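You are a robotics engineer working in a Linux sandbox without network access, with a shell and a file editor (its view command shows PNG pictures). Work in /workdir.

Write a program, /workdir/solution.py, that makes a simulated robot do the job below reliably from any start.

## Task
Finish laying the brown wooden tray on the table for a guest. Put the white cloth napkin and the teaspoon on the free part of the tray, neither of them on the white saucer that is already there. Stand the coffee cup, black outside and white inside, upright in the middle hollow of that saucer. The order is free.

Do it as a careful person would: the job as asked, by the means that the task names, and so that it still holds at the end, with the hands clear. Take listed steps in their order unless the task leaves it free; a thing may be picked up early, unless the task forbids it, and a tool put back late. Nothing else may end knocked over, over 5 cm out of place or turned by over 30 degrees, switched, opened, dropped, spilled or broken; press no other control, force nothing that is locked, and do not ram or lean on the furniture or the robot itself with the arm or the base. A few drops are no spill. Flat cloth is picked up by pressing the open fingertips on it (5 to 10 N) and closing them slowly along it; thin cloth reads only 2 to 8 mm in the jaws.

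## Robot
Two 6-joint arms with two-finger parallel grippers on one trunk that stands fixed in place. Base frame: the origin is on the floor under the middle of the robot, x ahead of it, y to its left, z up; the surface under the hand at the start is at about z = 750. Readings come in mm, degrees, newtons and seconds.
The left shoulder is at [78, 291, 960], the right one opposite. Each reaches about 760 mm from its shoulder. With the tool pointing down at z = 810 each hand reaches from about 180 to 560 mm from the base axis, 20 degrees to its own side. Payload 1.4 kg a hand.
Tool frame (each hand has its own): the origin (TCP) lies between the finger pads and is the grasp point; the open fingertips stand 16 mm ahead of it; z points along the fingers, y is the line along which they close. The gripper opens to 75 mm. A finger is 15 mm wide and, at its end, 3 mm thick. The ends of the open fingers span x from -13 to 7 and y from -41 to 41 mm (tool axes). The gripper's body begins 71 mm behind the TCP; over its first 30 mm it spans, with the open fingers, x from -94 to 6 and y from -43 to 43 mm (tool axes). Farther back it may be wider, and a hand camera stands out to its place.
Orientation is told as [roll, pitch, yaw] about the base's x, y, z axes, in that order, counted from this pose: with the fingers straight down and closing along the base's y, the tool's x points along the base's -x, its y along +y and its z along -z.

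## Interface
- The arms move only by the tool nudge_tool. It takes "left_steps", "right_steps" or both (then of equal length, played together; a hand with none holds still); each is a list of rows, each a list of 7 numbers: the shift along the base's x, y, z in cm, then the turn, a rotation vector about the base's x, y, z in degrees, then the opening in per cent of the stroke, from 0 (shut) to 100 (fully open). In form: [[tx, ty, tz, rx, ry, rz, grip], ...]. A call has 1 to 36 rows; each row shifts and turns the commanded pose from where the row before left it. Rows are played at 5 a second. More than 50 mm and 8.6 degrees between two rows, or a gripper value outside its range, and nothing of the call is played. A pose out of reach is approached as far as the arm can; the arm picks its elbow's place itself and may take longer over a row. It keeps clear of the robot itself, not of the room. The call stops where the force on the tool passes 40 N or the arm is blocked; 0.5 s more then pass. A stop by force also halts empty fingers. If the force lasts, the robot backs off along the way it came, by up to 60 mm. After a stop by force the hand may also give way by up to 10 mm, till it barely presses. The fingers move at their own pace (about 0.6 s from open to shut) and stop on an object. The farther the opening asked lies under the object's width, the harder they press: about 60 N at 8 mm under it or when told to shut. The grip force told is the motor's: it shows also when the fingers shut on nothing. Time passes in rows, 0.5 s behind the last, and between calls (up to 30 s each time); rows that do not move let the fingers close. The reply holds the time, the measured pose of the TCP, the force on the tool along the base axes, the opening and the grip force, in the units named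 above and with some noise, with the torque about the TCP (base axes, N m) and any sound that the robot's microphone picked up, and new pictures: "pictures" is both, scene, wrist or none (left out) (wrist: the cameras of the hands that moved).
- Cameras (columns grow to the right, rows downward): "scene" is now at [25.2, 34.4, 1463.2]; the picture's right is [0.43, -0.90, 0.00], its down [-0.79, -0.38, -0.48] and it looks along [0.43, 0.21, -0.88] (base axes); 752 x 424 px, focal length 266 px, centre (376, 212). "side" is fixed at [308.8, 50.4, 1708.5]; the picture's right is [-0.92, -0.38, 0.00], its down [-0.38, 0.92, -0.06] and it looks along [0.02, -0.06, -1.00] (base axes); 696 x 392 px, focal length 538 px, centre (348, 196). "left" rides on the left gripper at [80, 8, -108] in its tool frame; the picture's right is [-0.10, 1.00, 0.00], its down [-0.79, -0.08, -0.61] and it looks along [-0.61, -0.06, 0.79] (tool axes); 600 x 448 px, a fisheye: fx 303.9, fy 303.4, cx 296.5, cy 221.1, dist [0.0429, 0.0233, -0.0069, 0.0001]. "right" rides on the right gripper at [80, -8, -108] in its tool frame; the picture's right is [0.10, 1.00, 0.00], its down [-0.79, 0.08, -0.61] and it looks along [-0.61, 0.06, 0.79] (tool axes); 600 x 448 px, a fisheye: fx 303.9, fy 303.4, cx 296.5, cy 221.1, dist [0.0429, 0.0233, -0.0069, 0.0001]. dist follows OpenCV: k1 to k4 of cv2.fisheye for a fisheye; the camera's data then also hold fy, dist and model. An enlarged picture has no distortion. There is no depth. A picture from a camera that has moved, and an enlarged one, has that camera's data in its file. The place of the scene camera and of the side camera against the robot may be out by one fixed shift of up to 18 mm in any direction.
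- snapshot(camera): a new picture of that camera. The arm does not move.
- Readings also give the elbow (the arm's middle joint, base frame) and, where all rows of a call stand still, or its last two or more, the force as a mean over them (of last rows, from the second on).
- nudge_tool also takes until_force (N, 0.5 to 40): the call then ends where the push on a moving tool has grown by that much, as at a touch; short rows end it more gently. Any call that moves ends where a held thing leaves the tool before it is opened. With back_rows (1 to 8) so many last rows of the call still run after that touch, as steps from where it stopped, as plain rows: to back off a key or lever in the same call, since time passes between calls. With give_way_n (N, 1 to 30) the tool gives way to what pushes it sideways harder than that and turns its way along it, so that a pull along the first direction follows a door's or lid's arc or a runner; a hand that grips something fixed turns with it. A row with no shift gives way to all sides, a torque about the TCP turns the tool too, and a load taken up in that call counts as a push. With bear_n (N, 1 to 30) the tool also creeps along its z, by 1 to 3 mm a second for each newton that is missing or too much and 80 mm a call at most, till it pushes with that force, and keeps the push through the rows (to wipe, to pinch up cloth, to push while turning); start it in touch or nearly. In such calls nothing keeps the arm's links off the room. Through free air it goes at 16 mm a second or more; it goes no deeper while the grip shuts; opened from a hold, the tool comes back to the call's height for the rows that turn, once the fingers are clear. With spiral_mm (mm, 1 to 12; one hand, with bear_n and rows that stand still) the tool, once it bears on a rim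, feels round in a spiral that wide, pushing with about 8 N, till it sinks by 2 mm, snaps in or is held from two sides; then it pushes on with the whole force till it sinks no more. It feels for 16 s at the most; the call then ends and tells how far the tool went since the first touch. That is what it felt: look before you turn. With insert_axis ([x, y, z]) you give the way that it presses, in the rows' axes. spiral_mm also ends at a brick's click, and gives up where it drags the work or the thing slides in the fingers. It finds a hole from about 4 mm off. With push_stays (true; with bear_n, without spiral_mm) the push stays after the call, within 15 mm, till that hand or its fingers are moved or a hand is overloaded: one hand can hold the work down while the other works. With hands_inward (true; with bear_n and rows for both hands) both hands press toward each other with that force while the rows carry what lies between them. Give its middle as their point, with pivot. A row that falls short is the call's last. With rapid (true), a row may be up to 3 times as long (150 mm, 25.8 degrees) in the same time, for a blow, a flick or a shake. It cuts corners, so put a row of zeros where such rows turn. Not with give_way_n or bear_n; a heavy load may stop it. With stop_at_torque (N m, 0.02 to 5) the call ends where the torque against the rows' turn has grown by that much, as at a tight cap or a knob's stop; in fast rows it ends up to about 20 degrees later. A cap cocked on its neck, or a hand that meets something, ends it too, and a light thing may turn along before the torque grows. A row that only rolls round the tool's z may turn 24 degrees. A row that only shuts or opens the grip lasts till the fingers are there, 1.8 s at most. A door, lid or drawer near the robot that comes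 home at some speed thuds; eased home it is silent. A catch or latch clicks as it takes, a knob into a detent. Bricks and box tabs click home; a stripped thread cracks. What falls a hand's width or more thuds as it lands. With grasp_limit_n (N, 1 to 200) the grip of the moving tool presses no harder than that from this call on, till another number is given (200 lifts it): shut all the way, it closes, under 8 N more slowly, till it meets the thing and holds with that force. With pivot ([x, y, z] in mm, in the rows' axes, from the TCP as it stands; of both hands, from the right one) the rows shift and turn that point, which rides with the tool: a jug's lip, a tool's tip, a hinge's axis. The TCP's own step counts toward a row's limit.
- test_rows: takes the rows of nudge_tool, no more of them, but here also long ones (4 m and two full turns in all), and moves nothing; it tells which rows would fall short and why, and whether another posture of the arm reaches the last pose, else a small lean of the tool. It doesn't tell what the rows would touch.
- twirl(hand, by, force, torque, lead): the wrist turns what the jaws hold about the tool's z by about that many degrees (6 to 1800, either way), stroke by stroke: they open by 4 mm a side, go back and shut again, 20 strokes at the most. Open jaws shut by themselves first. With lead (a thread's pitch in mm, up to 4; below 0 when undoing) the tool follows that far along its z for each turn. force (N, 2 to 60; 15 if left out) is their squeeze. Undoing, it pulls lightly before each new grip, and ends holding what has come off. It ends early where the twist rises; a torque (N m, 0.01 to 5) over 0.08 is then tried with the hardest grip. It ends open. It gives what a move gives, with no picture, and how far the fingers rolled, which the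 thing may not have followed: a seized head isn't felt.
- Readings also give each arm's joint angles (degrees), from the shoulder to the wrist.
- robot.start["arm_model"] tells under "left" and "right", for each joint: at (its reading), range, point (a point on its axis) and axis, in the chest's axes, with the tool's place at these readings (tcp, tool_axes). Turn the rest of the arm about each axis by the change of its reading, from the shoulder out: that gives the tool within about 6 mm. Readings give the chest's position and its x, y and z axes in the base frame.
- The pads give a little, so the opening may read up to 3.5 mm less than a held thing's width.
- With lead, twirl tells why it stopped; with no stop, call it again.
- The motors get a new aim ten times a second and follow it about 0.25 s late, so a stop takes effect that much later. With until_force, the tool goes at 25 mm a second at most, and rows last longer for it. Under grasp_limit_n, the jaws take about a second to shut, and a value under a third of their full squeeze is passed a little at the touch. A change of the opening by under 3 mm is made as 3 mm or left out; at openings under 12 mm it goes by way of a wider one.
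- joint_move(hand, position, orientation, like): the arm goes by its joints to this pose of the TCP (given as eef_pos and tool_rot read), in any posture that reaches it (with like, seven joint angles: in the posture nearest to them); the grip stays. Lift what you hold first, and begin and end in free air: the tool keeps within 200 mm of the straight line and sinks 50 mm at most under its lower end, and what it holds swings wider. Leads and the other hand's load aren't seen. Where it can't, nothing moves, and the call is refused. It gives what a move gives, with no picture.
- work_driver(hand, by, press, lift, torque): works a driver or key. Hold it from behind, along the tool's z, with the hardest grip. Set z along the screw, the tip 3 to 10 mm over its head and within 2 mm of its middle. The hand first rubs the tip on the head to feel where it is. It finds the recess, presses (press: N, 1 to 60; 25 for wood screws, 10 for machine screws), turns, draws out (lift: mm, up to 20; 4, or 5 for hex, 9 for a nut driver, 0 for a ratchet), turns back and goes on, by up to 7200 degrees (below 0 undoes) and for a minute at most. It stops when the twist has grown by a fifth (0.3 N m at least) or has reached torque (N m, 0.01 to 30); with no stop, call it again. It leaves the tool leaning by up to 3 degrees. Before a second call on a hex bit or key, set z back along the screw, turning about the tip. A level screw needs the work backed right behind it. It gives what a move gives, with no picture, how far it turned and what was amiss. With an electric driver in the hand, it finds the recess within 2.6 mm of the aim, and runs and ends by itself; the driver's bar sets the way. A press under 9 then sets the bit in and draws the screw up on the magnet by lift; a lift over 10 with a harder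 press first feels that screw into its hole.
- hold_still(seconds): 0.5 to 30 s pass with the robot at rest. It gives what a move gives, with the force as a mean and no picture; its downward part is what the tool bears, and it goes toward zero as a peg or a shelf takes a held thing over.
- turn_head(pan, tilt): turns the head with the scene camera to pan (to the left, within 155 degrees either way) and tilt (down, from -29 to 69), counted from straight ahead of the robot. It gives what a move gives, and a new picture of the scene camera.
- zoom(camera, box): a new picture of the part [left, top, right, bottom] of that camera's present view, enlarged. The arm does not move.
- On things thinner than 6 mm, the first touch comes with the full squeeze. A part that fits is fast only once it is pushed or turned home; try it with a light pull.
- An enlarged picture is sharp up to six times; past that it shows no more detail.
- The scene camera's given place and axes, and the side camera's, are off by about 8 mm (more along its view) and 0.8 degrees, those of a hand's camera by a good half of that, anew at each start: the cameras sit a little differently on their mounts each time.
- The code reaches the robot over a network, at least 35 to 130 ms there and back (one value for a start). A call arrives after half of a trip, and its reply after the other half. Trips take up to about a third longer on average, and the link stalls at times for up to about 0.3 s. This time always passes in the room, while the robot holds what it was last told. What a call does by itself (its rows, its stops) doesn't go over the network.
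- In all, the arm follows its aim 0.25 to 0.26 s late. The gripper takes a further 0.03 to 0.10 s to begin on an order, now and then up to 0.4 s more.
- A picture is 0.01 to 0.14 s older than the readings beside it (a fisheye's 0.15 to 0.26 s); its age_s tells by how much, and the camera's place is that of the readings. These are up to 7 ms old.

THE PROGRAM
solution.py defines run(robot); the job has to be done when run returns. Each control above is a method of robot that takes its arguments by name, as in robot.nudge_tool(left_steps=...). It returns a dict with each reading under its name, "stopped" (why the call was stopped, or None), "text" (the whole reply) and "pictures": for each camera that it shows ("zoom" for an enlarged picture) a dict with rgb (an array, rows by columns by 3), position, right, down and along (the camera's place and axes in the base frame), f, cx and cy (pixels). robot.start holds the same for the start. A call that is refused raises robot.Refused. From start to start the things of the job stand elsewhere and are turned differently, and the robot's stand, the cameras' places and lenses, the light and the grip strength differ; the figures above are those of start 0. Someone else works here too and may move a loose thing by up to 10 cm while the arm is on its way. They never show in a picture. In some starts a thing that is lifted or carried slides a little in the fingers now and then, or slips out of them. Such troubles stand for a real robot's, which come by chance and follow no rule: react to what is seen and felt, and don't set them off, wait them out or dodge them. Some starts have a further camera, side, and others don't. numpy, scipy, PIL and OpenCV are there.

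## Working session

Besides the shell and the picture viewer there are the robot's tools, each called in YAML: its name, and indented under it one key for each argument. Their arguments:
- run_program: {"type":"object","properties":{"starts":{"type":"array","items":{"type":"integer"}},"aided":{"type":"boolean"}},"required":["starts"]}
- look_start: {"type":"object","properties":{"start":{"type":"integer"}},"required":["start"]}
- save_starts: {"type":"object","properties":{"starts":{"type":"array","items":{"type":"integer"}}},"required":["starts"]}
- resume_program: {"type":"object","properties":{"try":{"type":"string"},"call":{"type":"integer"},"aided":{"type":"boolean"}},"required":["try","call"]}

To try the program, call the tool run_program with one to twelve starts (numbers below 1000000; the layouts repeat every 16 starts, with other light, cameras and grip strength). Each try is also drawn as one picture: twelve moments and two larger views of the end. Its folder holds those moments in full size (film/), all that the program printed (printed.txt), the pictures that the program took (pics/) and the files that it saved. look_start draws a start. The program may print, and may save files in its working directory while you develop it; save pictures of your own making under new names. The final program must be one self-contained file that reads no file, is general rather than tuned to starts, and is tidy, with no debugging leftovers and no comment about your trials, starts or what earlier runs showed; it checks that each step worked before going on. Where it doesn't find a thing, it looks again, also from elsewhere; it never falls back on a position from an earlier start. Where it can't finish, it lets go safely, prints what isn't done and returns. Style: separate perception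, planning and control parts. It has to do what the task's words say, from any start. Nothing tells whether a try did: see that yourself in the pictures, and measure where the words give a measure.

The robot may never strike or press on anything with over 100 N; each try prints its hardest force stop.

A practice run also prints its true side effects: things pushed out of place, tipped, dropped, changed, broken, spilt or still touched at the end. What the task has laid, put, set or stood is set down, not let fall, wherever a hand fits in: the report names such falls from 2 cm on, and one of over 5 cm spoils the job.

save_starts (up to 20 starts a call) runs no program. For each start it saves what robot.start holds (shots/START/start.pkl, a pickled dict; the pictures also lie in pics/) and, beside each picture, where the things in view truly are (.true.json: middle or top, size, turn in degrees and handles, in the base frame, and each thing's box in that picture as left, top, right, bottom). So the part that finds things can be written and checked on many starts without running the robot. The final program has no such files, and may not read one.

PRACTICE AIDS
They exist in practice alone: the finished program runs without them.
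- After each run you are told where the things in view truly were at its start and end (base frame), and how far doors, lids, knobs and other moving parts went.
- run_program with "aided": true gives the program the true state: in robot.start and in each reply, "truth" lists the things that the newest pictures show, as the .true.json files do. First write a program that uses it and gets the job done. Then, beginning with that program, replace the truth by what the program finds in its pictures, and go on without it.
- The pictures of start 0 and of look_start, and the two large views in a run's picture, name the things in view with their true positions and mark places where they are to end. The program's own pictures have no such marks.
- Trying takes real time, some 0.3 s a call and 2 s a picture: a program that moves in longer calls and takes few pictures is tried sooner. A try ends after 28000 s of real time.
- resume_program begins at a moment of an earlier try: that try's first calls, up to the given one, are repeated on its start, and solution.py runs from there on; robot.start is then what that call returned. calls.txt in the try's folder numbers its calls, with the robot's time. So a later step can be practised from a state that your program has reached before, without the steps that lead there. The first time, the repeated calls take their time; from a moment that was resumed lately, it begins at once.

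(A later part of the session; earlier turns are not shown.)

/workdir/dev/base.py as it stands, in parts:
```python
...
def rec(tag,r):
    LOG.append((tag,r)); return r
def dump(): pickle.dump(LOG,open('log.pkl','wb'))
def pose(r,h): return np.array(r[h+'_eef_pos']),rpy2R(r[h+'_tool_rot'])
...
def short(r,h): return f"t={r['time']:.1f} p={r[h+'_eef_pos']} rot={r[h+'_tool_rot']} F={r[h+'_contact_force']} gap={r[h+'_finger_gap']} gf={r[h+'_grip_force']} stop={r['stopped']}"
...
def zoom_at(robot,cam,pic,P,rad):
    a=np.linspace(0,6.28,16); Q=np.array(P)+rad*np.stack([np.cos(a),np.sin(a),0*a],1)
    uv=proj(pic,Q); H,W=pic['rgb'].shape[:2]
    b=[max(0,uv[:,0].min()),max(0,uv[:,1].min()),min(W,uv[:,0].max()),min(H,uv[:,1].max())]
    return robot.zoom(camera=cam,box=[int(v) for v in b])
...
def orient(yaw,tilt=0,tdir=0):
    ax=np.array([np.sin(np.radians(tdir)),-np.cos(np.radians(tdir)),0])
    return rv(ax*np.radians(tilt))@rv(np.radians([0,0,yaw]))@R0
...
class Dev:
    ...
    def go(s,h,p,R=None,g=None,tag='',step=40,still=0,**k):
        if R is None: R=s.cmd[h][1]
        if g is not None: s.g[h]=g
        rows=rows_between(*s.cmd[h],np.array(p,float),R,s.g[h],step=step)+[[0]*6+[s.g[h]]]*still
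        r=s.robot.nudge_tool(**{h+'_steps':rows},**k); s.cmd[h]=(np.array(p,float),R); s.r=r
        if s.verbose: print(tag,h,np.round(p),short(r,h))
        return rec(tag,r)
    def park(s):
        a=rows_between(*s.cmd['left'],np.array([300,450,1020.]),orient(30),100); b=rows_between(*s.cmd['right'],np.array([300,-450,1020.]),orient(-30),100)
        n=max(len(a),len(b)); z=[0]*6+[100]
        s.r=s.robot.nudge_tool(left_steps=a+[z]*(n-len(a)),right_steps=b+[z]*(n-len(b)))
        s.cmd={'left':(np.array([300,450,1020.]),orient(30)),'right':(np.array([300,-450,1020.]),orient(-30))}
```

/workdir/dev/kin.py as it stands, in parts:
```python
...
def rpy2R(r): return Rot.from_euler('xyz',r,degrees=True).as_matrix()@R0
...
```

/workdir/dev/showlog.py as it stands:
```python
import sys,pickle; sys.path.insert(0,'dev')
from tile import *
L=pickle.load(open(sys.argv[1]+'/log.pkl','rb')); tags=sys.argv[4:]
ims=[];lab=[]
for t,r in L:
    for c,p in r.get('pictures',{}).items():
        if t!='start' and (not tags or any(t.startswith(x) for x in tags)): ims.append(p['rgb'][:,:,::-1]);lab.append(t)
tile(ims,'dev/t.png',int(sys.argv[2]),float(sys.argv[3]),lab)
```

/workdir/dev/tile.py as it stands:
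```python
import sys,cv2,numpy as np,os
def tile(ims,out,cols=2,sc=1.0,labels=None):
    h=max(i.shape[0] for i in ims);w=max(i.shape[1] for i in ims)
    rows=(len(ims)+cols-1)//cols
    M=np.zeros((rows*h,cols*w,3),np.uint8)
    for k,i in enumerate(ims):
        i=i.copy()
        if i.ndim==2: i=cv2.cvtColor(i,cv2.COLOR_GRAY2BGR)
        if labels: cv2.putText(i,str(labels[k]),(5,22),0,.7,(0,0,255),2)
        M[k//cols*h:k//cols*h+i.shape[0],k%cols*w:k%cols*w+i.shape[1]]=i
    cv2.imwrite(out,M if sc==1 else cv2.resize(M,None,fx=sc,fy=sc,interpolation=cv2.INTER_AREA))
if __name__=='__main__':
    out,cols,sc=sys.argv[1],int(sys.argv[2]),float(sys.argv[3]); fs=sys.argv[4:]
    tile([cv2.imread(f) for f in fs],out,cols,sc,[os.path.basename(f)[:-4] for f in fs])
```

View /workdir/dev/t.png

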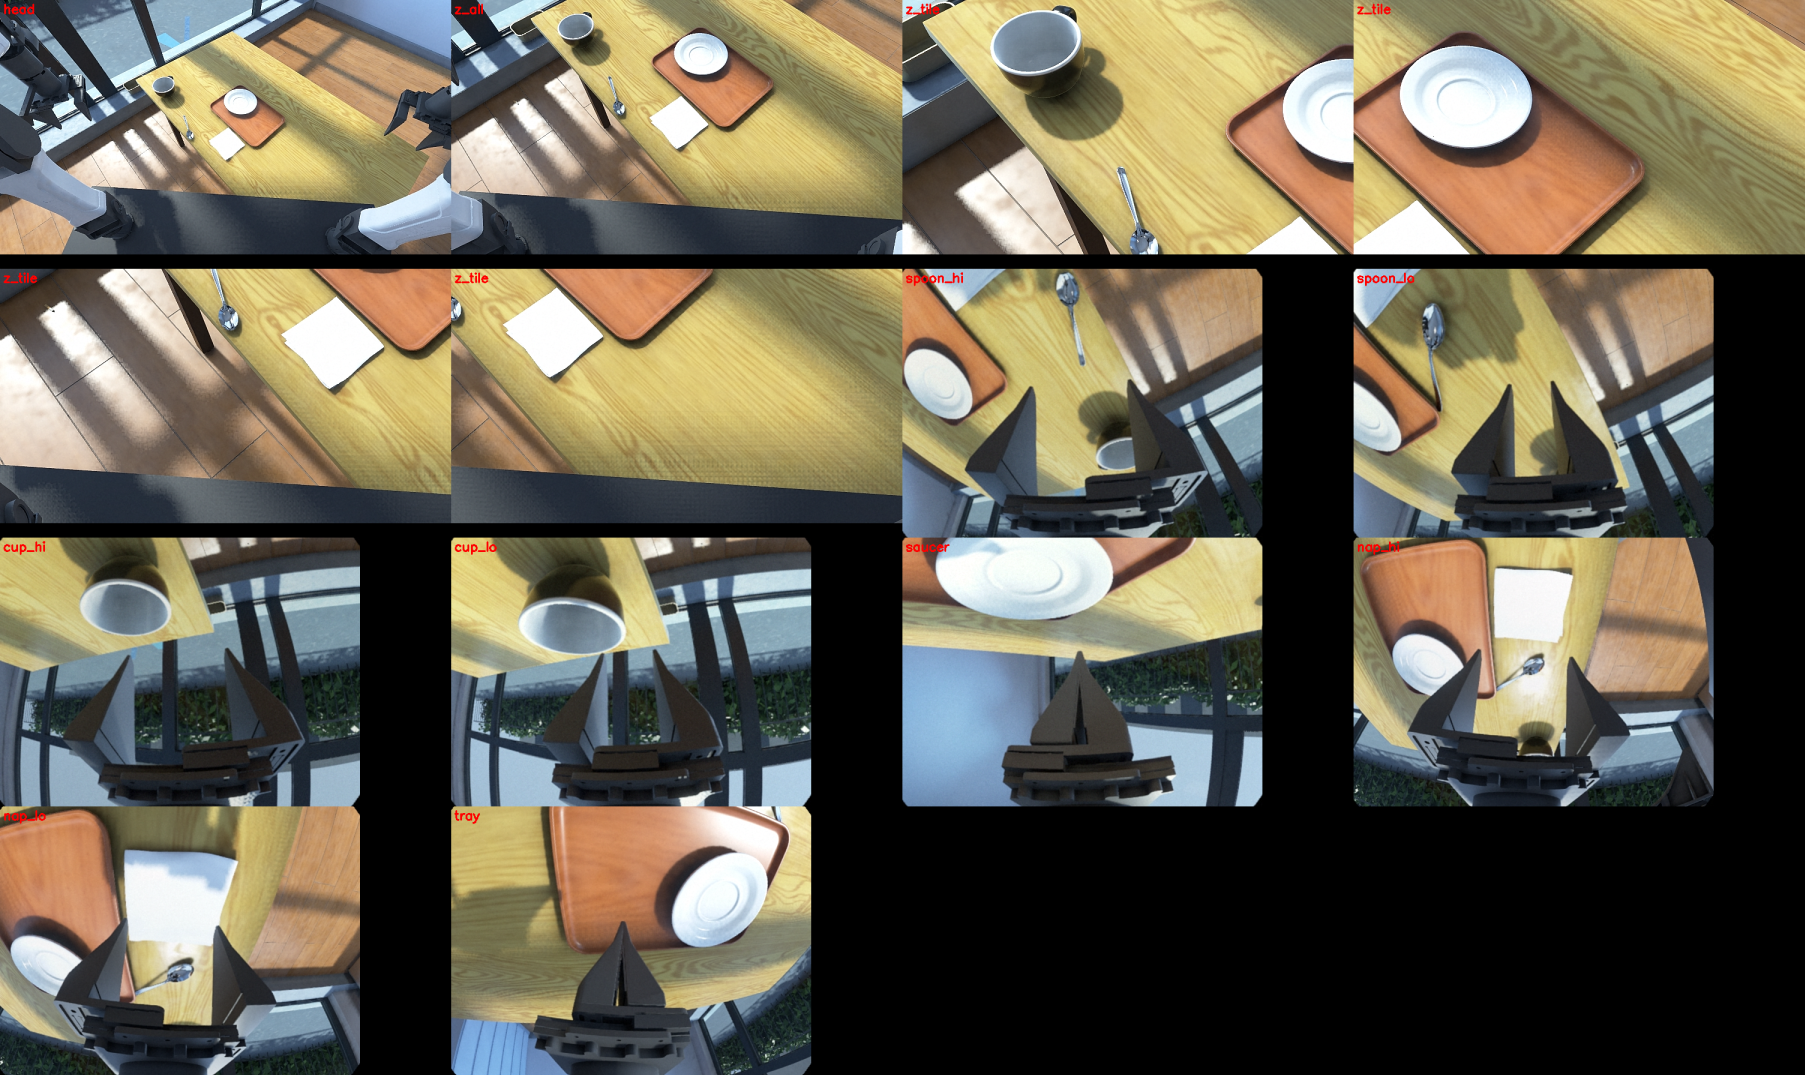

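```bash
cd /workdir
cat > dev/vis.py <<'E'
import copy, numpy as np, cv2
from scipy.spatial.transform import Rotation as Rot
from scipy.optimize import least_squares
def rv(v): return Rot.from_rotvec(v).as_matrix()
class View:
    def __init__(s,pic):
        s.rgb=np.asarray(pic['rgb']); s.pos=np.array(pic['position'],float)
        s.axes=Rot.from_matrix(np.column_stack([pic['right'],pic['down'],pic['along']])).as_matrix()
        s.f=np.array([pic['f'],pic.get('fy',pic['f'])],float); s.c=np.array([pic['cx'],pic['cy']],float)-.5
        s.k=np.array(pic['dist']) if pic.get('model')=='fisheye' else None
    def placed(s,pos,axes):
        v=copy.copy(s); v.pos=pos; v.axes=axes; return v
    def nudged(s,x,about=None):
        R=rv(np.radians(x[3:6])); a=s.pos if about is None else about
        return s.placed(a+R@(s.pos-a)+x[:3],R@s.axes)
    def project(s,P):
        d=(np.asarray(P)-s.pos)@s.axes
        if s.k is None: return s.c+s.f*d[...,:2]/np.maximum(d[...,2:],1e-3)
        r=np.hypot(d[...,0],d[...,1])+1e-9; t=np.arctan2(r,d[...,2]); t2=np.minimum(t,1.5)**2
        t=t*(1+t2*(s.k[0]+t2*(s.k[1]+t2*(s.k[2]+t2*s.k[3]))))
        return s.c+s.f*d[...,:2]*(t/r)[...,None]
    def rays(s,uv):
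        m=(np.asarray(uv,float)-s.c)/s.f
        if s.k is None: d=np.concatenate([m,np.ones_like(m[...,:1])],-1); d/=np.linalg.norm(d,axis=-1,keepdims=True)
        else:
            td=np.linalg.norm(m,axis=-1,keepdims=True)+1e-9; t=td.copy()
            for _ in range(8):
                t2=t*t; t=td/(1+t2*(s.k[0]+t2*(s.k[1]+t2*(s.k[2]+t2*s.k[3]))))
            d=np.concatenate([m/td*np.sin(t),np.cos(t)],-1)
        return d@s.axes.T
    def on_plane(s,uv,z):
        d=s.rays(uv); return s.pos+d*((z-s.pos[2])/np.minimum(d[...,2:],-1e-3))
def sample(img,uv):
    uv=np.asarray(uv,np.float32); return cv2.remap(img,uv[...,0],uv[...,1],cv2.INTER_LINEAR,borderMode=cv2.BORDER_REPLICATE)
def inside(v,uv,m=2):
    h,w=v.rgb.shape[:2]; return (uv[...,0]>m)&(uv[...,0]<w-1-m)&(uv[...,1]>m)&(uv[...,1]<h-1-m)
def grid(x0,y0,nx,ny,res,z):
    X,Y=np.meshgrid(x0+res*np.arange(nx),y0+res*np.arange(ny)); return np.stack([X,Y,np.full_like(X,z,dtype=float)],-1)
def circle(c,r,n=90):
    a=np.linspace(0,2*np.pi,n,endpoint=False); return np.asarray(c)+r*np.stack([np.cos(a),np.sin(a),0*a],1)
def rrect(c,yaw,L,W,rad,step=6):
    pts=[]
    for k,(sx,sy) in enumerate(((1,1),(-1,1),(-1,-1),(1,-1))):
        cc=np.array([sx*(L/2-rad),sy*(W/2-rad)]); a=np.linspace(k*np.pi/2,(k+1)*np.pi/2,12)
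        pts.append(cc+rad*np.stack([np.cos(a),np.sin(a)],1))
    p=np.vstack(pts+[pts[0][:1]]); d=np.r_[0,np.cumsum(np.linalg.norm(np.diff(p,axis=0),axis=1))]
    t=np.linspace(0,d[-1],160,endpoint=False); p=np.stack([np.interp(t,d,p[:,0]),np.interp(t,d,p[:,1]),0*t],1)
    return np.asarray(c)+p@rv([0,0,np.radians(yaw)]).T
E
cat > dev/t1.py <<'E'
import sys,pickle; sys.path.insert(0,'dev')
from vis import *; from tile import tile
ims=[]
for run in ['005_start1','006_start2','006_start4','006_start5','006_start9','006_start14']:
    L=pickle.load(open(f'runs/{run}/log.pkl','rb'))
    V=[View(r['pictures']['zoom']) for t,r in L if t.startswith('z_')]
    G=grid(150,-400,660,850,1.0,750)
    v=V[0]; uv=v.project(G); im=sample(v.rgb,uv)
    f=np.log(im.astype(np.float32)+8)
    pale=f[...,2]-f[...,0]; red=f[...,0]-f[...,1]
    ims+= [im[:,:,::-1],np.clip((pale+1.2)*150,0,255).astype(np.uint8),np.clip((red+.3)*250,0,255).astype(np.uint8)]
tile(ims,'dev/t.png',6,.42)
E
python3 dev/t1.py
```

```text
(no output)
```

View /workdir/dev/t.png

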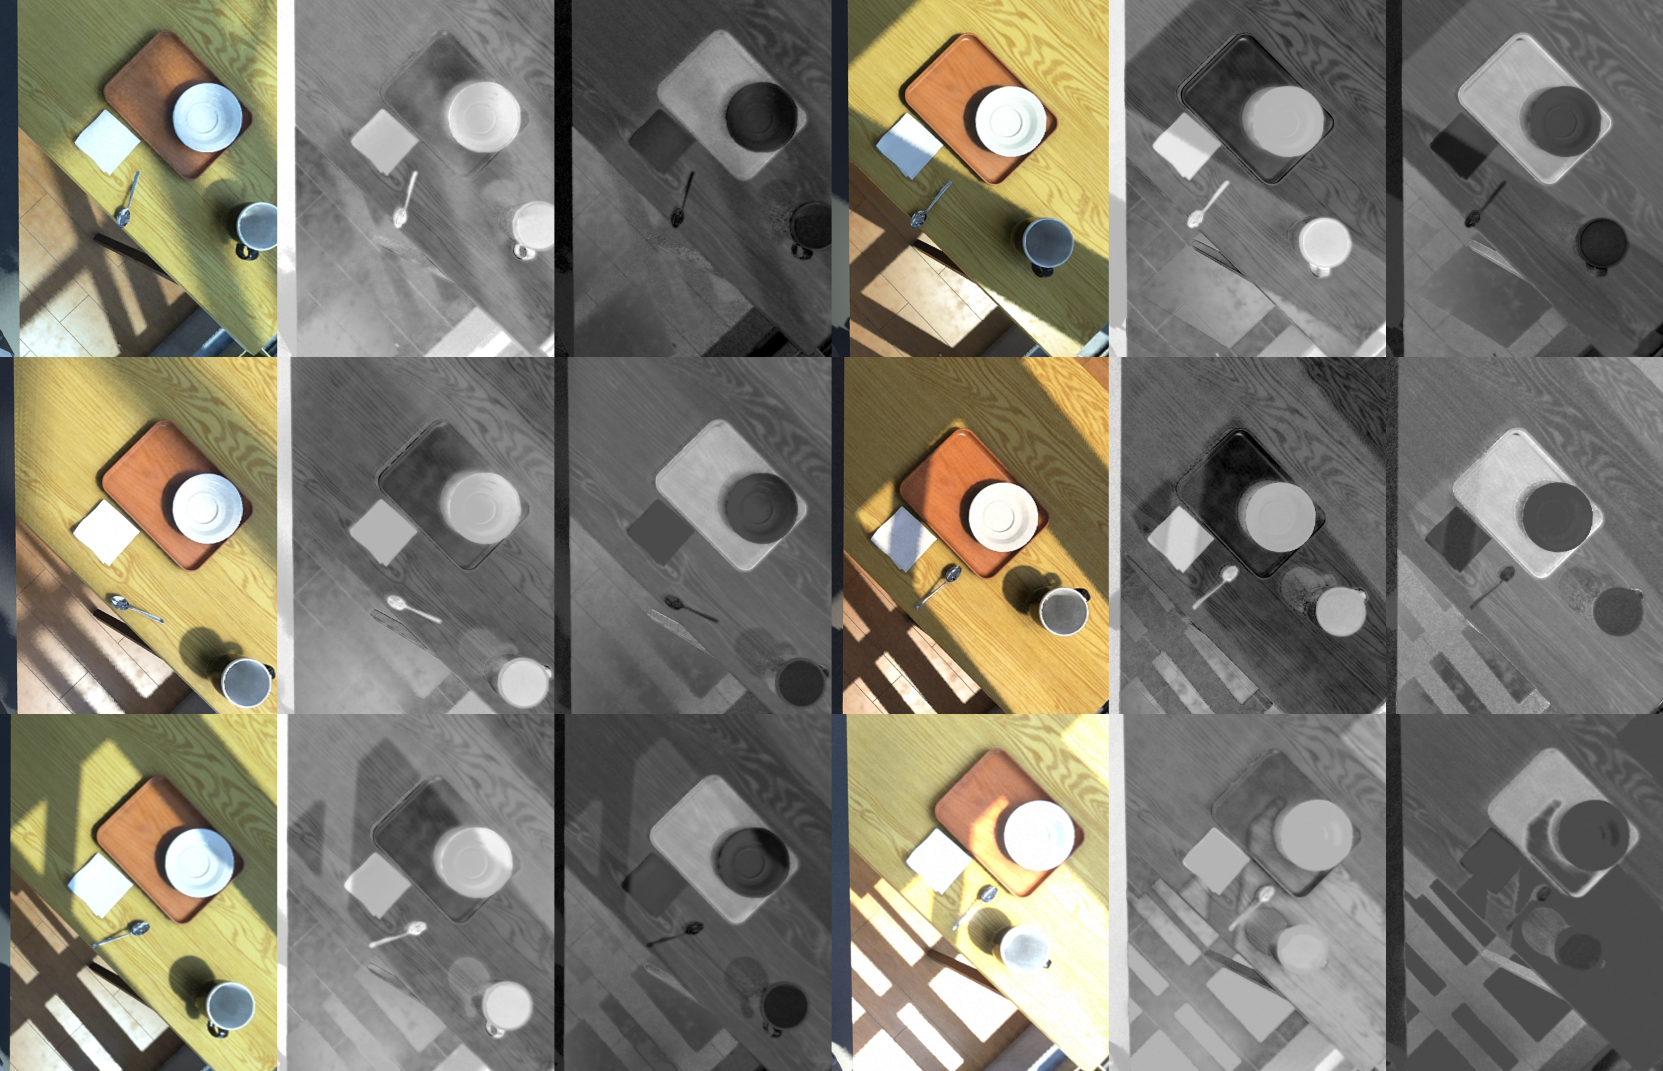

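```bash
cd /workdir
cat >> dev/vis.py <<'E'
from scipy import fft, ndimage
def tones(rgb):
    f=np.log(rgb.astype(np.float32)+10); return {'pale':f[...,2]-f[...,0],'red':f[...,0]-f[...,1],'blue':f[...,2],'lum':f[...,1]}
def normals(p):
    t=np.roll(p,-1,0)-np.roll(p,1,0); n=np.stack([t[:,1],-t[:,0]],1); n/=np.linalg.norm(n,axis=1,keepdims=True)+1e-9
    return n*np.sign(np.sum(p[:,0]*t[:,1]-p[:,1]*t[:,0]))
def match_shape(feat,valid,res,outline,yaws,soft,blur):
    f=cv2.GaussianBlur(feat,(0,0),blur/res); gy,gx=np.gradient(f); g=(gx+1j*gy)*blur/res*2.5
    g=(g/np.sqrt(abs(g)**2+soft**2)*valid).astype(np.complex64)
    pad=int(np.abs(outline).max()*1.5/res); shp=[fft.next_fast_len(n+pad) for n in g.shape]; G=fft.fft2(g,shp)
    n=normals(outline[:,:2]); pc=(outline[:,0]+1j*outline[:,1])/res; nc=-(n[:,0]+1j*n[:,1])/len(n)
    best=np.full(g.shape,-1,np.float32); ang=np.zeros(g.shape,np.float32)
    for y in yaws:
        e=np.exp(1j*np.radians(y)); T=np.zeros(shp,np.complex64); p=pc*e
        np.add.at(T,(np.rint(p.imag).astype(int),np.rint(p.real).astype(int)),nc*e)
        s=fft.ifft2(G*np.conj(fft.fft2(T))).real[:g.shape[0],:g.shape[1]]
        m=s>best; best[m]=s[m]; ang[m]=y
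    return best,ang
def silhouette(v,P,tube):
    uv=v.project(P); n=normals(uv); sc=v.f[0]/np.maximum(((P-v.pos)@v.axes[:,2]) if v.k is None else np.linalg.norm(P-v.pos,axis=1),1)
    if v.k is None: sc=sc*np.sqrt(1+(((uv-v.c)/v.f*n).sum(1))**2)
    return uv+n*(tube*sc)[:,None],n,sc
def trace(v,feat,P,tube,reach):
    uv,n,sc=silhouette(v,P,tube); m=int(np.ceil(reach*np.median(sc)))+3; t=np.arange(-m,m+.1,.5)
    prof=sample(feat,uv[:,None]+n[:,None]*t[None,:,None]); tg=np.stack([-n[:,1],n[:,0]],1)
    for k in (-1.5,1.5): prof=prof+sample(feat,uv[:,None]+n[:,None]*t[None,:,None]+k*tg[:,None])
    d=-ndimage.gaussian_filter1d(prof/3,2.0,axis=1,order=1)*5
    w=d*np.exp(-.5*(t/(m*.9))**2); i=np.clip(w.argmax(1),1,len(t)-2); r=np.arange(len(i))
    a,b,c=d[r,i-1],d[r,i],d[r,i+1]; off=t[i]+.5*np.clip(.5*(a-c)/np.minimum(a-2*b+c,-1e-6),-1,1)
    e=uv+n*off[:,None]; return e,n,np.where(inside(v,e,3),b,0),sc
E
cat > dev/t2.py <<'E'
import sys,pickle; sys.path.insert(0,'dev')
from vis import *; from tile import tile
np.set_printoptions(precision=2,suppress=True,linewidth=150)
RUNS=['005_start1','006_start2','006_start4','006_start5','006_start9','006_start14']
def truth(r): return {t['name']+('T' if 'top' in t and t['name']=='saucer' else ''):t for t in r['truth']}
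def find(v,tone,z,outline,yaws,res=3,soft=.12,blur=3):
    G=grid(150,-450,int(700/res),int(950/res),res,z); uv=v.project(G)
    f=sample(cv2.GaussianBlur(tones(v.rgb)[tone],(0,0),.8),uv); s,a=match_shape(f,inside(v,uv),res,outline,yaws,soft,blur)
    i=np.unravel_index(s.argmax(),s.shape); s2=s.copy(); s2[np.linalg.norm(G-G[i],axis=-1)<40]=0
    return G[i],a[i],s[i],s2.max()
M0=np.array([304,220,763,26, 75.5,775, 49.5,816.5])
def curves(M,o):
    return [('red',rrect([o[0],o[1],M[2]],o[2],M[0],M[1],M[3]),1.0),('pale',circle([o[3],o[4],M[5]],M[4]),2.0),('pale',circle([o[5],o[6],M[7]],M[6]),2.5)]
data=[]
for run in RUNS:
    L=pickle.load(open(f'runs/{run}/log.pkl','rb')); T=truth(L[1][1])
    V=[View(r['pictures']['zoom']) for t,r in L if t.startswith('z_')]
    tr=find(V[0],'red',764,rrect([0,0,0],0,306,222,27),np.arange(0,180,2)); sa=find(V[0],'pale',775,circle([0,0,0],77.5),[0]); cu=find(V[0],'pale',817,circle([0,0,0],52),[0])
    y=np.radians(T['coffee cup']['yaw']); c=np.array(T['coffee cup']['centre'][:2])-14.5*np.array([np.cos(y),np.sin(y)])
    ot=np.r_[T['tray']['top'][:2],46,T['saucerT']['top'][:2],c]
    o=np.r_[tr[0][:2],tr[1],sa[0][:2],cu[0][:2]]
    print(run,o-ot,np.array([tr[2:],sa[2:],cu[2:]]).ravel())
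    F=[tones(v.rgb) for v in V[1:]]; V=V[1:]
    x=np.zeros(6)
    for reach in (8,4,2):
        E=[[trace(v.nudged(x),f[t],P,tube,reach) for t,P,tube in curves(M0,o)] for v,f in zip(V,F)]
        def res(p,M=M0,o=None,V=V,E=E):
            xx=np.r_[0,0,p[0],p[1],p[2],0] if o is None else p; oo=p[3:] if o is None else o; out=[]
            C=curves(M,oo)
            for v,Ev in zip(V,E):
                vv=v.nudged(xx)
                for (t,P,tube),(e,n,st,sc) in zip(C,Ev):
                    ok=st>.06
                    if ok.sum()>5: out.append((((silhouette(vv,P,tube)[0]-e)*n).sum(1)/sc)[ok])
            return np.concatenate(out)
        r=least_squares(res,np.r_[x[2:5],o],loss='cauchy',f_scale=reach/6); x[2:5]=r.x[:3]; o=r.x[3:]
    print('   cam',x,'obj',o-ot,'mad',np.median(abs(r.fun)),len(r.fun))
    data.append((res,x.copy(),o.copy(),ot))
def allres(p):
    M=p[:8]; out=[]
    for k,(res,x,o,ot) in enumerate(data):
        q=p[8+13*k:8+13*k+13]; out+=[res(q[:6],M,q[6:]),(q[6:]-ot)*np.array([1,1,1,1,1,1,1]),q[:3]/30,q[3:6]/2]
    return np.concatenate(out+[(M-M0)*.2])
p0=np.concatenate([M0]+[np.r_[x[:2]+(ot-o)[:2],x[2:],ot] for res,x,o,ot in data])
r=least_squares(allres,p0,max_nfev=8); r=least_squares(allres,r.x,loss='soft_l1',f_scale=.4,max_nfev=12)
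print(r.x[:8],np.median(abs(r.fun)))
cal={}
for k,run in enumerate(RUNS): q=r.x[8+13*k:8+13*k+13]; print(run,q[:6],q[6:]-data[k][3]); cal[run]=q
pickle.dump(cal,open('dev/cal.pkl','wb'))
E
time python3 dev/t2.py
```

```text
005_start1 [ 10.   -16.     0.     7.   -16.    10.23 -18.61] [0.65 0.34 0.75 0.42 0.85 0.52]
   cam [  0.     0.   -10.     0.73  -0.16   0.  ] obj [ 4.35 -4.18 -0.69  2.63 -5.15  5.39 -6.61] mad 0.2870449581469495 460
006_start2 [21.    0.    0.   15.   -7.   21.52  6.42] [0.55 0.39 0.74 0.43 0.86 0.55]
   cam [ 0.    0.   -2.25 -0.43  1.93  0.  ] obj [-21.23  -9.24   0.16 -18.93  -7.2  -18.44  -7.75] mad 0.2629020284839338 531
006_start4 [ 10.    -8.     0.     4.   -12.    17.18   3.99] [0.59 0.36 0.58 0.41 0.92 0.53]
   cam [  0.     0.   -22.29  -0.25  -0.16   0.  ] obj [ -5.04  -8.71  -0.63  -3.82  -8.74  -1.04 -11.34] mad 0.16843337528663904 519
006_start5 [ 0.   13.    0.    0.   12.    2.8  15.19] [0.75 0.39 0.93 0.4  0.91 0.61]
   cam [  0.     0.   -18.08   0.05  -0.27   0.  ] obj [ -8.67  13.15   0.22  -8.14  13.22 -10.03  12.42] mad 0.19074144394751635 598
006_start9 [ -8.   -14.     0.   -14.   -18.   -10.52 -16.58] [0.71 0.36 0.66 0.41 0.91 0.47]
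   cam [ 0.    0.   -5.29  0.32  0.06  0.  ] obj [-13.65  -9.5    0.16 -12.45  -8.16 -14.56 -11.34] mad 0.19657011270644237 522
006_start14 [ 7.   -3.    2.   13.   -7.   12.43 -2.53] [0.56 0.34 0.69 0.35 0.58 0.52]
   cam [ 0.    0.   10.05  1.    1.39  0.  ] obj [-12.63   7.95  -0.82  -8.81   9.38  -1.98   9.46] mad 0.23017641865406574 433
[305.15 221.57 762.5   30.73  76.91 776.35  49.99 816.75] 0.21307729022399544
005_start1 [-2.85  8.71 -4.19  0.36  0.18  0.11] [ 0.48 -0.11 -0.28 -0.35  0.46 -0.04 -0.24]
006_start2 [ 8.61  6.89 -8.68 -0.47  1.08  0.23] [-1.12 -1.18  0.17  0.26 -0.01  0.17  1.49]
006_start4 [  0.06   6.55 -21.84  -0.38  -0.36   0.49] [ 0.27  0.35 -0.07 -0.2  -0.11 -0.04 -0.17]
006_start5 [  3.54  -9.42 -15.71  -0.05  -0.46  -0.27] [-0.23  0.16 -0.01  0.16 -0.32  0.05  0.11]
006_start9 [ 8.28 13.57 -6.15  0.22 -0.25 -0.26] [-0.04  0.24 -0.12  0.21  0.16 -0.16 -0.92]
006_start14 [  0.79 -20.39   4.8    0.78   0.84   1.53] [-1.02 -1.64  0.67  0.16  0.06  0.27  0.63]
real	0m11.746s
user	0m12.325s
sys	0m0.173s
```

```bash
cd /workdir
cat > dev/reg.py <<'E'
from vis import *
def grain(img,valid,res):
    w=valid.astype(np.float32)
    def blur(a,s): return cv2.GaussianBlur(a*w,(0,0),s/res)/np.maximum(cv2.GaussianBlur(w,(0,0),s/res),1e-3)
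    d=blur(img,max(.9,.6*res))-blur(img,4.0)
    return d/np.sqrt(blur(d*d,5.0)+.006**2)*w
def finger_mask(shape,gap):
    m=np.ones(shape,np.uint8); h=gap*1.05
    for s in (-1,1):
        x=300+s*h
        cv2.fillPoly(m,[np.int32([[x-s*28,160],[x+s*28,160],[x+s*150,300],[x+s*150,448],[x-s*28,448]])],0)
    m[305:]=0
    return m
class Map:
    def __init__(s,views,res=1.0):
        s.o=np.array([130.,-480.]); s.res=res; G=grid(*s.o,int(800/res),int(1000/res),res,750)
        s.img=np.zeros(G.shape[:2],np.float32); best=np.zeros(G.shape[:2],np.float32); s.rgb=np.zeros(G.shape[:2]+(3,),np.uint8)
        for v in views:
            uv=v.project(G); ok=inside(v,uv); g=grain(sample(tones(v.rgb)['lum'],uv),ok,res)
            q=np.minimum(cv2.distanceTransform(ok.astype(np.uint8),cv2.DIST_L2,3),8)*v.f[0]; m=q>best
            s.img[m]=g[m]; best[m]=q[m]; s.rgb[m]=sample(v.rgb,uv)[m]
        s.valid=best>0
def patches(M,v,lum,mask,res,half,reach,pitch):
    k=int(round(res/M.res)); ref=M.img if k==1 else cv2.GaussianBlur(M.img,(0,0),.5*k)[::k,::k]
    G=grid(*M.o,ref.shape[1],ref.shape[0],res,750); d=G-v.pos; dist=np.linalg.norm(d,axis=-1); uv=v.project(G)
    ok=inside(v,uv,4)&(sample(mask,uv)>0)&(dist*dist/(-d[...,2])/v.f[0]<4.0)&(d@v.axes[:,2]>0)
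    g=grain(sample(lum,uv),ok,res); h=int(half/res); r=int(reach/res); refp=np.pad(ref,r)
    cover=cv2.blur(ok.astype(np.float32),(2*h+1,2*h+1)); P=[];C=[]; st=int(pitch/res)
    for y in range(h,g.shape[0]-h,st):
        for x in range(h,g.shape[1]-h,st):
            if cover[y,x]>.85:
                c=cv2.matchTemplate(refp[y-h:y+h+1+2*r,x-h:x+h+1+2*r],g[y-h:y+h+1,x-h:x+h+1],cv2.TM_CCORR)/(2*h+1)**2
                P.append(G[y,x]);C.append(c)
    return np.array(P),np.array(C),g
def shifts(v,P,X,about):
    R=Rot.from_rotvec(np.radians(X[:,3:])).as_matrix(); pos=about+R@(v.pos-about)+X[:,:3]
    d=np.einsum('kij,nj->kni',R,P-v.pos); Q=pos[:,None]+d*((750-pos[:,2])[:,None]/np.minimum(d[...,2],-1))[...,None]
    return (Q-P)[...,:2]
def register(M,v,gap,tcp,sig=(15,8,3.5),show=None):
    lum=tones(v.rgb)['lum']; mask=finger_mask(lum.shape,gap); rng=np.random.default_rng(0)
    res=2.0; reach=60
    P,C,g=patches(M,v,lum,mask,res,18,reach,20)
    if len(P)<6: return None
    C=np.maximum(C,0)**2; r=int(reach/res); w=int(2.2*sig[0]/res)
    X=rng.normal(size=(1200,6))*[0,0,sig[1],sig[2],sig[2],sig[2]]; X[0]=0
    Cp=np.pad(C,((0,0),(2*w+1,2*w+1),(2*w+1,2*w+1))); W=np.lib.stride_tricks.sliding_window_view(Cp,(2*w+1,2*w+1),axis=(1,2)); n=np.arange(len(P))
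    def sweep(X):
        S=np.clip(np.rint(shifts(v,P,X,tcp)/res).astype(int)+r+w+1,0,W.shape[1]-1); out=[]
        for x,s in zip(X,S):
            a=W[n,s[:,1],s[:,0]].mean(0); j,i=np.unravel_index(a.argmax(),a.shape); out.append([(i-w)*res,(j-w)*res,*x[2:],a[j,i]])
        return np.array(out)
    O=sweep(X)
    for sc in (.35,.15):
        top=O[np.argsort(-O[:,6])[:10],:6].copy(); top[:,:2]=0
        O=np.vstack([O,sweep(np.repeat(top,25,0)+rng.normal(size=(250,6))*sc*np.array([0,0,sig[1],sig[2],sig[2],sig[2]]))])
    x=O[O[:,6].argmax(),:6]; v1=v.nudged(x,tcp); first=O[:,6].max()
    for reach in (8,4,3):
        P,C,g=patches(M,v1,lum,mask,1.0,12,reach,12)
        if len(P)<6: return None
        A=[];B=[];Q=[]
        for p,c in zip(P,C):
            j,i=np.unravel_index(c[1:-1,1:-1].argmax(),(2*reach-1,)*2); b=c[j:j+3,i:i+3].astype(float)
            H=-np.array([[b[1,0]-2*b[1,1]+b[1,2],(b[2,2]+b[0,0]-b[0,2]-b[2,0])/4],[0,b[0,1]-2*b[1,1]+b[2,1]]]); H[1,0]=H[0,1]
            e,U=np.linalg.eigh(H)
            if b[1,1]<.3 or e[1]<=0: continue
            e=np.maximum(e,1e-3); gr=np.array([b[1,2]-b[1,0],b[2,1]-b[0,1]])/2
            off=np.clip(U@(U.T@gr/np.maximum(e,.02)),-1,1)
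            Q.append(p);B.append(np.array([i+1-reach,j+1-reach])+off);A.append((U*np.sqrt(e/.15)).T*b[1,1])
        if len(Q)<6: return None
        A,B,Q=map(np.array,(A,B,Q))
        f=lambda x: np.r_[np.einsum('nij,nj->ni',A,shifts(v1,Q,x[None],tcp)[0]-B).ravel(),x*.02]
        s=least_squares(f,np.zeros(6),loss='cauchy',f_scale=.1*reach); v1=v1.nudged(s.x,tcp)
    e=np.linalg.norm(s.fun[:-6].reshape(-1,2),axis=1); good=int((e<.5).sum())
    cov=np.sqrt(np.diag(np.linalg.inv(s.jac.T@s.jac)))*.5
    if show is not None: show.append(g)
    return v1,first,good,len(P),cov
E
cat > dev/t3.py <<'E'
import sys,pickle,time; sys.path.insert(0,'dev')
from reg import *; from kin import *; from tile import tile
np.set_printoptions(precision=1,suppress=True,linewidth=170,sign=' ')
cal=pickle.load(open('dev/cal.pkl','rb'))
for run in cal:
    L=pickle.load(open(f'runs/{run}/log.pkl','rb'))
    M=Map([View(r['pictures']['zoom']).nudged(cal[run][:6]) for t,r in L if t.startswith('z_')]); print(run)
    for t,r in L:
        for h in ('left','right'):
            if h in r.get('pictures',{}) and t!='start':
                v=View(r['pictures'][h]); tcp=np.array(r[h+'_eef_pos']); t0=time.time()
                o=register(M,v,r[h+'_finger_gap'],tcp)
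                if o is None: print('  ',t,'fail'); continue
                R=o[0].axes@v.axes.T; dp=o[0].pos+R@(tcp-v.pos)-tcp
                Rt=rpy2R(r[h+'_tool_rot']); w=Rot.from_matrix(R).as_rotvec(degrees=True)
                print(f'   {t:9s}',dp,w,'tool',Rt.T@dp,Rt.T@w,f'{o[1]:.2f} {o[2]}/{o[3]}',o[4][:3].max().round(1),o[4][3:].max().round(2))
E
time python3 dev/t3.py
```

```text
005_start1
   spoon_hi  [-2.1  8.9 -2. ] [ 0.4  1.   2.2] tool [ 9.1  1.2  1.9] [ 0.8  0.7 -2.2] 0.11 543/1231 0.2 0.06
   spoon_lo  [-2.1 10.2 -2.2] [ 0.5  1.   2.2] tool [ 10.4   1.7   2. ] [ 0.8  0.8 -2.2] 0.13 390/693 0.2 0.06
   cup_hi    [-0.3 -2.6 -5.3] [-1.4  1.2  0.9] tool [ 4.  -2.   3.9] [ 0.3  1.4 -1.4] 0.11 444/1078 0.2 0.05
   cup_lo    [-1.  -2.8 -5.9] [-1.3  1.1  1. ] tool [ 4.9 -1.9  4. ] [ 0.2  1.3 -1.5] 0.11 348/835 0.2 0.04
   saucer    [-1.3  3.1 -9.9] [-0.6  1.4  0.8] tool [ 7.9  3.9  5.5] [-0.1  1.2 -1.2] 0.09 333/725 0.3 0.08
   nap_hi    [-3.2 -3.8  6.4] [ 1.3  1.3 -2.6] tool [ 4.9 -0.4 -6.4] [-1.8 -0.1  2.6] 0.07 384/1278 0.2 0.04
   nap_lo    [-1.3 -4.1  6.7] [ 1.3  2.9 -2.2] tool [ 3.8 -2.  -6.7] [-2.9  1.1  2.2] 0.05 161/671 0.3 0.17
   tray      [-3.6  1.8  7.7] [ 2.5  0.5 -1.9] tool [ 3.3 -0.1 -8.1] [-1.3  1.8  2.3] 0.13 496/967 0.1 0.03
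006_start2
   spoon_hi  [ 3.9  0.3 -4.3] [ 1.8 -0.3 -1.6] tool [-2.3  3.1  4.4] [-1.4  1.1  1.6] 0.11 577/1232 0.1 0.04
   spoon_lo  [ 3.   0.3 -4.8] [ 1.8 -0.3 -1.8] tool [-1.7  2.4  4.8] [-1.4  1.1  1.8] 0.12 341/648 0.1 0.06
   cup_hi    [ 4.5 -0.2 -3.7] [ 2.1  1.1 -1.1] tool [-1.5 -1.   5.5] [-1.4  0.7  2.2] 0.10 490/1058 0.2 0.04
   cup_lo    [ 4.6 -0.  -3.6] [ 2.1  1.  -1. ] tool [-1.5 -0.9  5.5] [-1.4  0.6  2.1] 0.10 343/825 0.2 0.04
   saucer    [ 5.7 -0.2 -4.5] [ 2.7  0.2 -0.5] tool [-0.9  1.2  7.1] [-1.6  0.7  2.2] 0.10 405/732 0.2 0.06
   nap_hi    [10.6 -1.2 -3.9] [-2.1 -0.8  1.3] tool [-6.5 -8.5  3.9] [ 2.1  0.9 -1.4] 0.13 456/1098 0.2 0.05
   nap_lo    [13.6 -0.8 -4.6] [-2.5  0.8  1.3] tool [ -8.9 -10.3   4.7] [ 1.1  2.3 -1.3] 0.08 170/584 0.3 0.16
   tray      [ 3.4 -9.4 -4. ] [-1.9  0.9  1.4] tool [-8.6 -5.   3.9] [ 1.9 -0.5 -1.7] 0.11 483/889 0.1 0.03
006_start4
   spoon_hi  [-1.8  1.9 -5.2] [ 0.2 -1.  -4.5] tool [ 0.9  2.5  5.2] [ 0.2 -1.   4.5] 0.07 347/1074 0.3 0.07
   spoon_lo  [-3.1  0.8  4.7] [ 3.1  0.7 -3.6] tool [ 2.5  1.9 -4.7] [-3.1 -0.6  3.6] 0.05 144/655 0.7 0.21
   cup_hi    [-1.7 -0.8 -4.1] [ 2.2  1.2 -4.1] tool [ 3.8  0.6  2.3] [ 0.2  0.1  4.9] 0.06 285/703 0.4 0.08
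   cup_lo    [-1.8  1.5 -3.8] [ 2.3  1.3 -3.9] tool [ 2.6  2.6  2.6] [ 0.1  0.1  4.7] 0.04 188/563 0.3 0.08
   saucer    [ 0.6  2.5 -5.2] [ 3.7 -0.5 -3.3] tool [ 3.1  3.   3.8] [-0.2 -0.1  5. ] 0.06 387/723 0.2 0.04
   nap_hi    [-8.8  2.4  3.5] [ 0.9 -1.5 -1.1] tool [ 4.6  7.9 -3.6] [ 0.4 -1.7  1.1] 0.09 474/1335 0.2 0.04
   nap_lo    [-6.8  0.6  2.2] [ 0.6 -0.4 -1.2] tool [ 4.3  5.2 -2.3] [-0.1 -0.7  1.2] 0.07 208/690 0.2 0.11
   tray      [-2.1  9.7  6. ] [ 0.2 -1.5 -0.8] tool [ 7.9  6.3 -5.7] [-1.1 -1.   0.7] 0.14 579/1014 0.1 0.02
006_start5
   spoon_hi  [ 1.1  2.6  2.5] [ 0.7  0.2  1.6] tool [ 1.1  2.6 -2.6] [-0.4  0.7 -1.6] 0.15 630/1287 0.2 0.03
   spoon_lo  [ 1.4  3.5  2.3] [ 0.7  0.3  1.6] tool [ 1.5  3.4 -2.3] [-0.3  0.7 -1.6] 0.15 383/701 0.2 0.06
   cup_hi    [-1.4  1.3 -0.2] [-0.2  0.5  1. ] tool [ 0.8  1.6 -0.5] [-0.5  0.4 -0.9] 0.19 628/1083 0.1 0.03
   cup_lo    [-1.1  1.2 -0.7] [-0.2  0.5  1.1] tool [ 0.9  1.6  0. ] [-0.6  0.5 -1. ] 0.16 472/845 0.1 0.03
   saucer    [-0.1  5.2 -3.1] [ 0.2  0.4  1.1] tool [ 2.2  5.5  1.4] [-1.   0.3 -0.7] 0.12 353/742 0.2 0.05
   nap_hi    [  3.2 -13.5  -1. ] [-1.6  1.3  3.5] tool [  7.4 -11.7   0.8] [ 0.2  2.1 -3.5] 0.10 422/1023 0.2 0.05
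   nap_lo    [  5.3 -14.6  -0.9] [-1.6  2.2  3.6] tool [  6.8 -14.    0.7] [-0.5  2.7 -3.6] 0.07 190/578 0.3 0.16
   tray      [-7.2 -0.2 -3.7] [-1.5  1.8  3.7] tool [ 5.3 -5.5  2.5] [ 2.1  0.9 -3.8] 0.11 533/961 0.1 0.04
006_start9
   spoon_hi  [-2.3  7.9  3.5] [ 3.5  2.1 -0.4] tool [ 4.9  6.5 -3.6] [-2.5  3.2  0.4] 0.10 570/1328 0.2 0.06
   spoon_lo  [-1.7  7.1  3.5] [ 4.4  3.2 -0.4] tool [ 4.1  6.  -3.6] [-3.   4.5  0.5] 0.08 225/711 0.3 0.19
   cup_hi    [-6.3 -7.3 -8. ] [ 1.3  3.8  0.4] tool [12.1 -2.9  1.7] [-2.8  2.7  1.1] 0.06 421/868 0.3 0.05
   cup_lo    [-14.9 -12.1   7.8] [-0.6  5.4  0.2] tool [ 11.2  -4.5 -16.9] [-2.   5.   0.6] 0.02 78/729 1.1 0.2
   saucer    [ -4.9   4.5 -12.6] [ 3.2  2.4  0.9] tool [ 12.1   5.7   4.9] [-3.1  2.4  1.5] 0.04 283/714 0.4 0.09
   nap_hi    [ 2.5 -0.5 -4.8] [-0.5  0.8 -4.6] tool [-1.4 -2.1  4.8] [-0.2  0.9  4.6] 0.10 455/1254 0.2 0.04
   nap_lo    [ 2.3 -1.6 -5.9] [-0.5  1.4 -4.2] tool [-0.4 -2.8  5.9] [-0.5  1.3  4.2] 0.07 199/596 0.2 0.11
   tray      [ 4.  -4.3 -2.5] [ 0.9  1.  -3.7] tool [-5.7 -0.6  2.8] [ 0.3  0.9  3.8] 0.15 545/963 0.1 0.02
006_start14
   spoon_hi  [  4.2 -15.4 -10.1] [-2.2 -1.5 -1.3] tool [-13.6  -8.1  10.3] [ 0.5 -2.6  1.2] 0.10 444/1249 0.2 0.04
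   spoon_lo  [ -2.1 -15.8  -6.3] [-2.2 -2.2 -1.5] tool [ -9.5 -12.7   6.4] [ 0.1 -3.1  1.5] 0.08 213/644 0.3 0.11
   cup_hi    [ 20.6 -17.   -3.6] [ 1.1 -0.2 -0.6] tool [-10.7 -20.5  13.9] [-0.4 -0.4  1.1] 0.01 68/1080 1.4 0.25
   cup_lo    [ 20.3 -18.5  -6.3] [ 1.1 -0.3  0.2] tool [ -8.1 -21.8  16. ] [-0.9 -0.5  0.4] 0.02 83/822 1.4 0.2
   saucer    [ 11.  -10.4   1.1] [-0.4 -1.6 -1.6] tool [-8.5 -9.3  8.4] [ 1.4 -1.4  1.1] 0.10 292/713 0.5 0.11
   nap_hi    [-5.  -0.9 -2.5] [ 0.5 -0.6  0.9] tool [ 4.2  2.9  2.5] [ 0.1 -0.8 -0.9] 0.10 370/1225 0.3 0.06
   nap_lo    [-3.7 -2.2 -3. ] [ 0.8  0.3  0.9] tool [ 4.2  1.1  3. ] [-0.8 -0.4 -0.9] 0.09 162/605 0.3 0.2
   tray      [-0.6  2.4 -1.4] [ 0.3 -0.3  1.2] tool [ 2.2  1.1  1.4] [-0.5  0.2 -1.2] 0.14 385/910 0.2 0.04
real	1m33.056s
user	1m30.147s
sys	0m3.807s
```

```bash
cd /workdir
cat > dev/exp.py <<'E'
M0=np.array([305.2,221.6,762.5,30.7,76.9,776.3,50.0,816.8])
def cup_xy(T):
    y=np.radians(T['coffee cup']['yaw']); return np.array(T['coffee cup']['centre'][:2])-14.5*np.array([np.cos(y),np.sin(y)])
def find(v,tone,z,outline,yaws,res=3,soft=.12,blur=3):
    G=grid(150,-450,int(700/res),int(950/res),res,z); uv=v.project(G)
    f=sample(cv2.GaussianBlur(tones(v.rgb)[tone],(0,0),.8),uv); s,a=match_shape(f,inside(v,uv),res,outline,yaws,soft,blur)
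    i=np.unravel_index(s.argmax(),s.shape); return G[i]
def truth_cal(V,T):
    c=cup_xy(T); C=[('red',rrect(T['tray']['top'][:2]+[M0[2]],46,M0[0],M0[1],M0[3]),1.0),('pale',circle(T['saucerT']['top'][:2]+[M0[5]],M0[4]),2.0),('pale',circle([*c,M0[7]],M0[6]),2.5)]
    x=np.zeros(6); x[:2]=np.array(T['saucerT']['top'][:2])-find(V[0],'pale',775,circle([0,0,0],77.5),[0])[:2]
    F=[tones(v.rgb) for v in V]
    for reach in (14,8,4,2):
        E=[[trace(v.nudged(x),f[t],P,tube,reach) for t,P,tube in C] for v,f in zip(V,F)]
        def res(p):
            return np.concatenate([(((silhouette(v.nudged(p),P,tube)[0]-e)*n).sum(1)/sc)[st>.06] for v,Ev in zip(V,E) for (t,P,tube),(e,n,st,sc) in zip(C,Ev)]+[p*.03])
        x=least_squares(res,x,loss='cauchy',f_scale=reach/6).x
    return x
class X(Dev):
    def survey(s):
        s.park(); r=rec('head',s.robot.turn_head(pan=3,tilt=58)); s.sc=r['pictures']['scene']; s.T=truth(r)
        V=[View(rec('z_all',zoom_at(s.robot,'scene',s.sc,[480,30,750],400))['pictures']['zoom'])]
        for c in ([620,230],[620,-180],[330,170],[330,-170]): V.append(View(rec('z_tile',zoom_at(s.robot,'scene',s.sc,c+[750],200))['pictures']['zoom']))
        s.cal=truth_cal(V,s.T); s.M=Map([v.nudged(s.cal) for v in V]); s.err={h:(np.zeros(3),np.eye(3)) for h in s.cmd}
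    def now(s): s.T.update(truth(s.robot.snapshot(camera='side'))); return s.T
    def true(s,h):
        p,R=pose(s.r,h); return p+s.err[h][0],s.err[h][1]@R
    def to(s,h,p,R=None,n=0,**k):
        R=s.err[h][1]@s.cmd[h][1] if R is None else R
        pr=np.array(p)-s.err[h][0]; Rr=s.err[h][1].T@R
        r=s.go(h,pr,Rr,**k)
        for _ in range(n):
            e=pr-pose(s.r,h)[0]
            if np.linalg.norm(e)<1.2: break
            r=s.go(h,s.cmd[h][0]+e,**k)
        return r
    def locate(s,h):
        s.go(h,s.cmd[h][0]); r=rec('loc',s.robot.snapshot(camera=h)); v=View(r['pictures'][h]); tcp=pose(s.r,h)[0]
        o=register(s.M,v,s.r[h+'_finger_gap'],tcp); R=o[0].axes@v.axes.T; dp=o[0].pos+R@(tcp-v.pos)-tcp
        s.err[h]=(dp,R); print('loc',np.round(dp,1),np.round(Rot.from_matrix(R).as_rotvec(degrees=True),1),o[2],o[3])
    def rows(s,h,rows,tag='',**k):
        s.r=rec(tag,s.robot.nudge_tool(**{h+'_steps':rows},**k)); s.g[h]=rows[-1][6]; s.cmd[h]=pose(s.r,h)
        print(tag,np.round(s.true(h)[0],1),short(s.r,h)); return s.r
    def shot(s,tag,P,rad=110): rec(tag,zoom_at(s.robot,'scene',s.sc,P,rad))
    def peek(s,tag,h): rec(tag,s.robot.snapshot(camera=h))
def run(robot):
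    try: main(robot)
    finally: dump()
E
cat > dev/mk.sh <<'E'
cd /workdir; cat dev/kin.py dev/base.py dev/vis.py dev/reg.py dev/exp.py $1 | grep -v '^from vis' > solution.py; python3 -m py_compile solution.py
E
cat > dev/e3.py <<'E'
def main(robot):
    D=X(robot); D.survey(); T=D.T; h='right'
    nap=np.array(T['cloth napkin']['centre']); tr=np.array(T['tray']['top']); u=np.array([.695,.719,0]); v=np.array([-.719,.695,0])
    R=orient(46)
    D.go('left',[330,200,860],orient(-100,45,-100))
    D.to(h,[nap[0],nap[1],880],R); D.locate(h)
    D.to(h,[nap[0],nap[1],785],R,n=2,pictures='wrist',tag='p_hover')
    D.rows(h,[[0,0,0,0,0,0,100]]*4,tag='p_bear',bear_n=7,pictures='wrist'); D.peek('p_l','left')
    D.rows(h,[[0,0,0,0,0,0,g] for g in np.linspace(95,0,20)],tag='p_close',bear_n=7,pictures='wrist'); D.peek('p_l','left')
    D.rows(h,[[0,0,1,0,0,0,0]]*7,tag='p_lift',pictures='wrist'); D.peek('p_l','left'); print(D.now()['cloth napkin'])
    g=tr-80*u-35*v
    D.to(h,[g[0],g[1],840],R,n=1,pictures='wrist',tag='p_over'); D.peek('p_l','left')
    D.to(h,[g[0],g[1],780],R,step=10,pictures='wrist',tag='p_down'); D.peek('p_l','left')
    D.rows(h,[[0,0,0,0,0,0,0]]*3,tag='p_bear',bear_n=3)
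    D.rows(h,[[0,0,0,0,0,0,g] for g in np.linspace(10,100,10)],tag='p_open',pictures='wrist')
    D.rows(h,[[0,0,2,0,0,0,100]]*6,tag='p_up',pictures='wrist')
    D.park(); D.shot('p_end',tr,180); print(g,D.now()['cloth napkin'])
E
sh dev/mk.sh dev/e3.py
```

```text
(no output)
```

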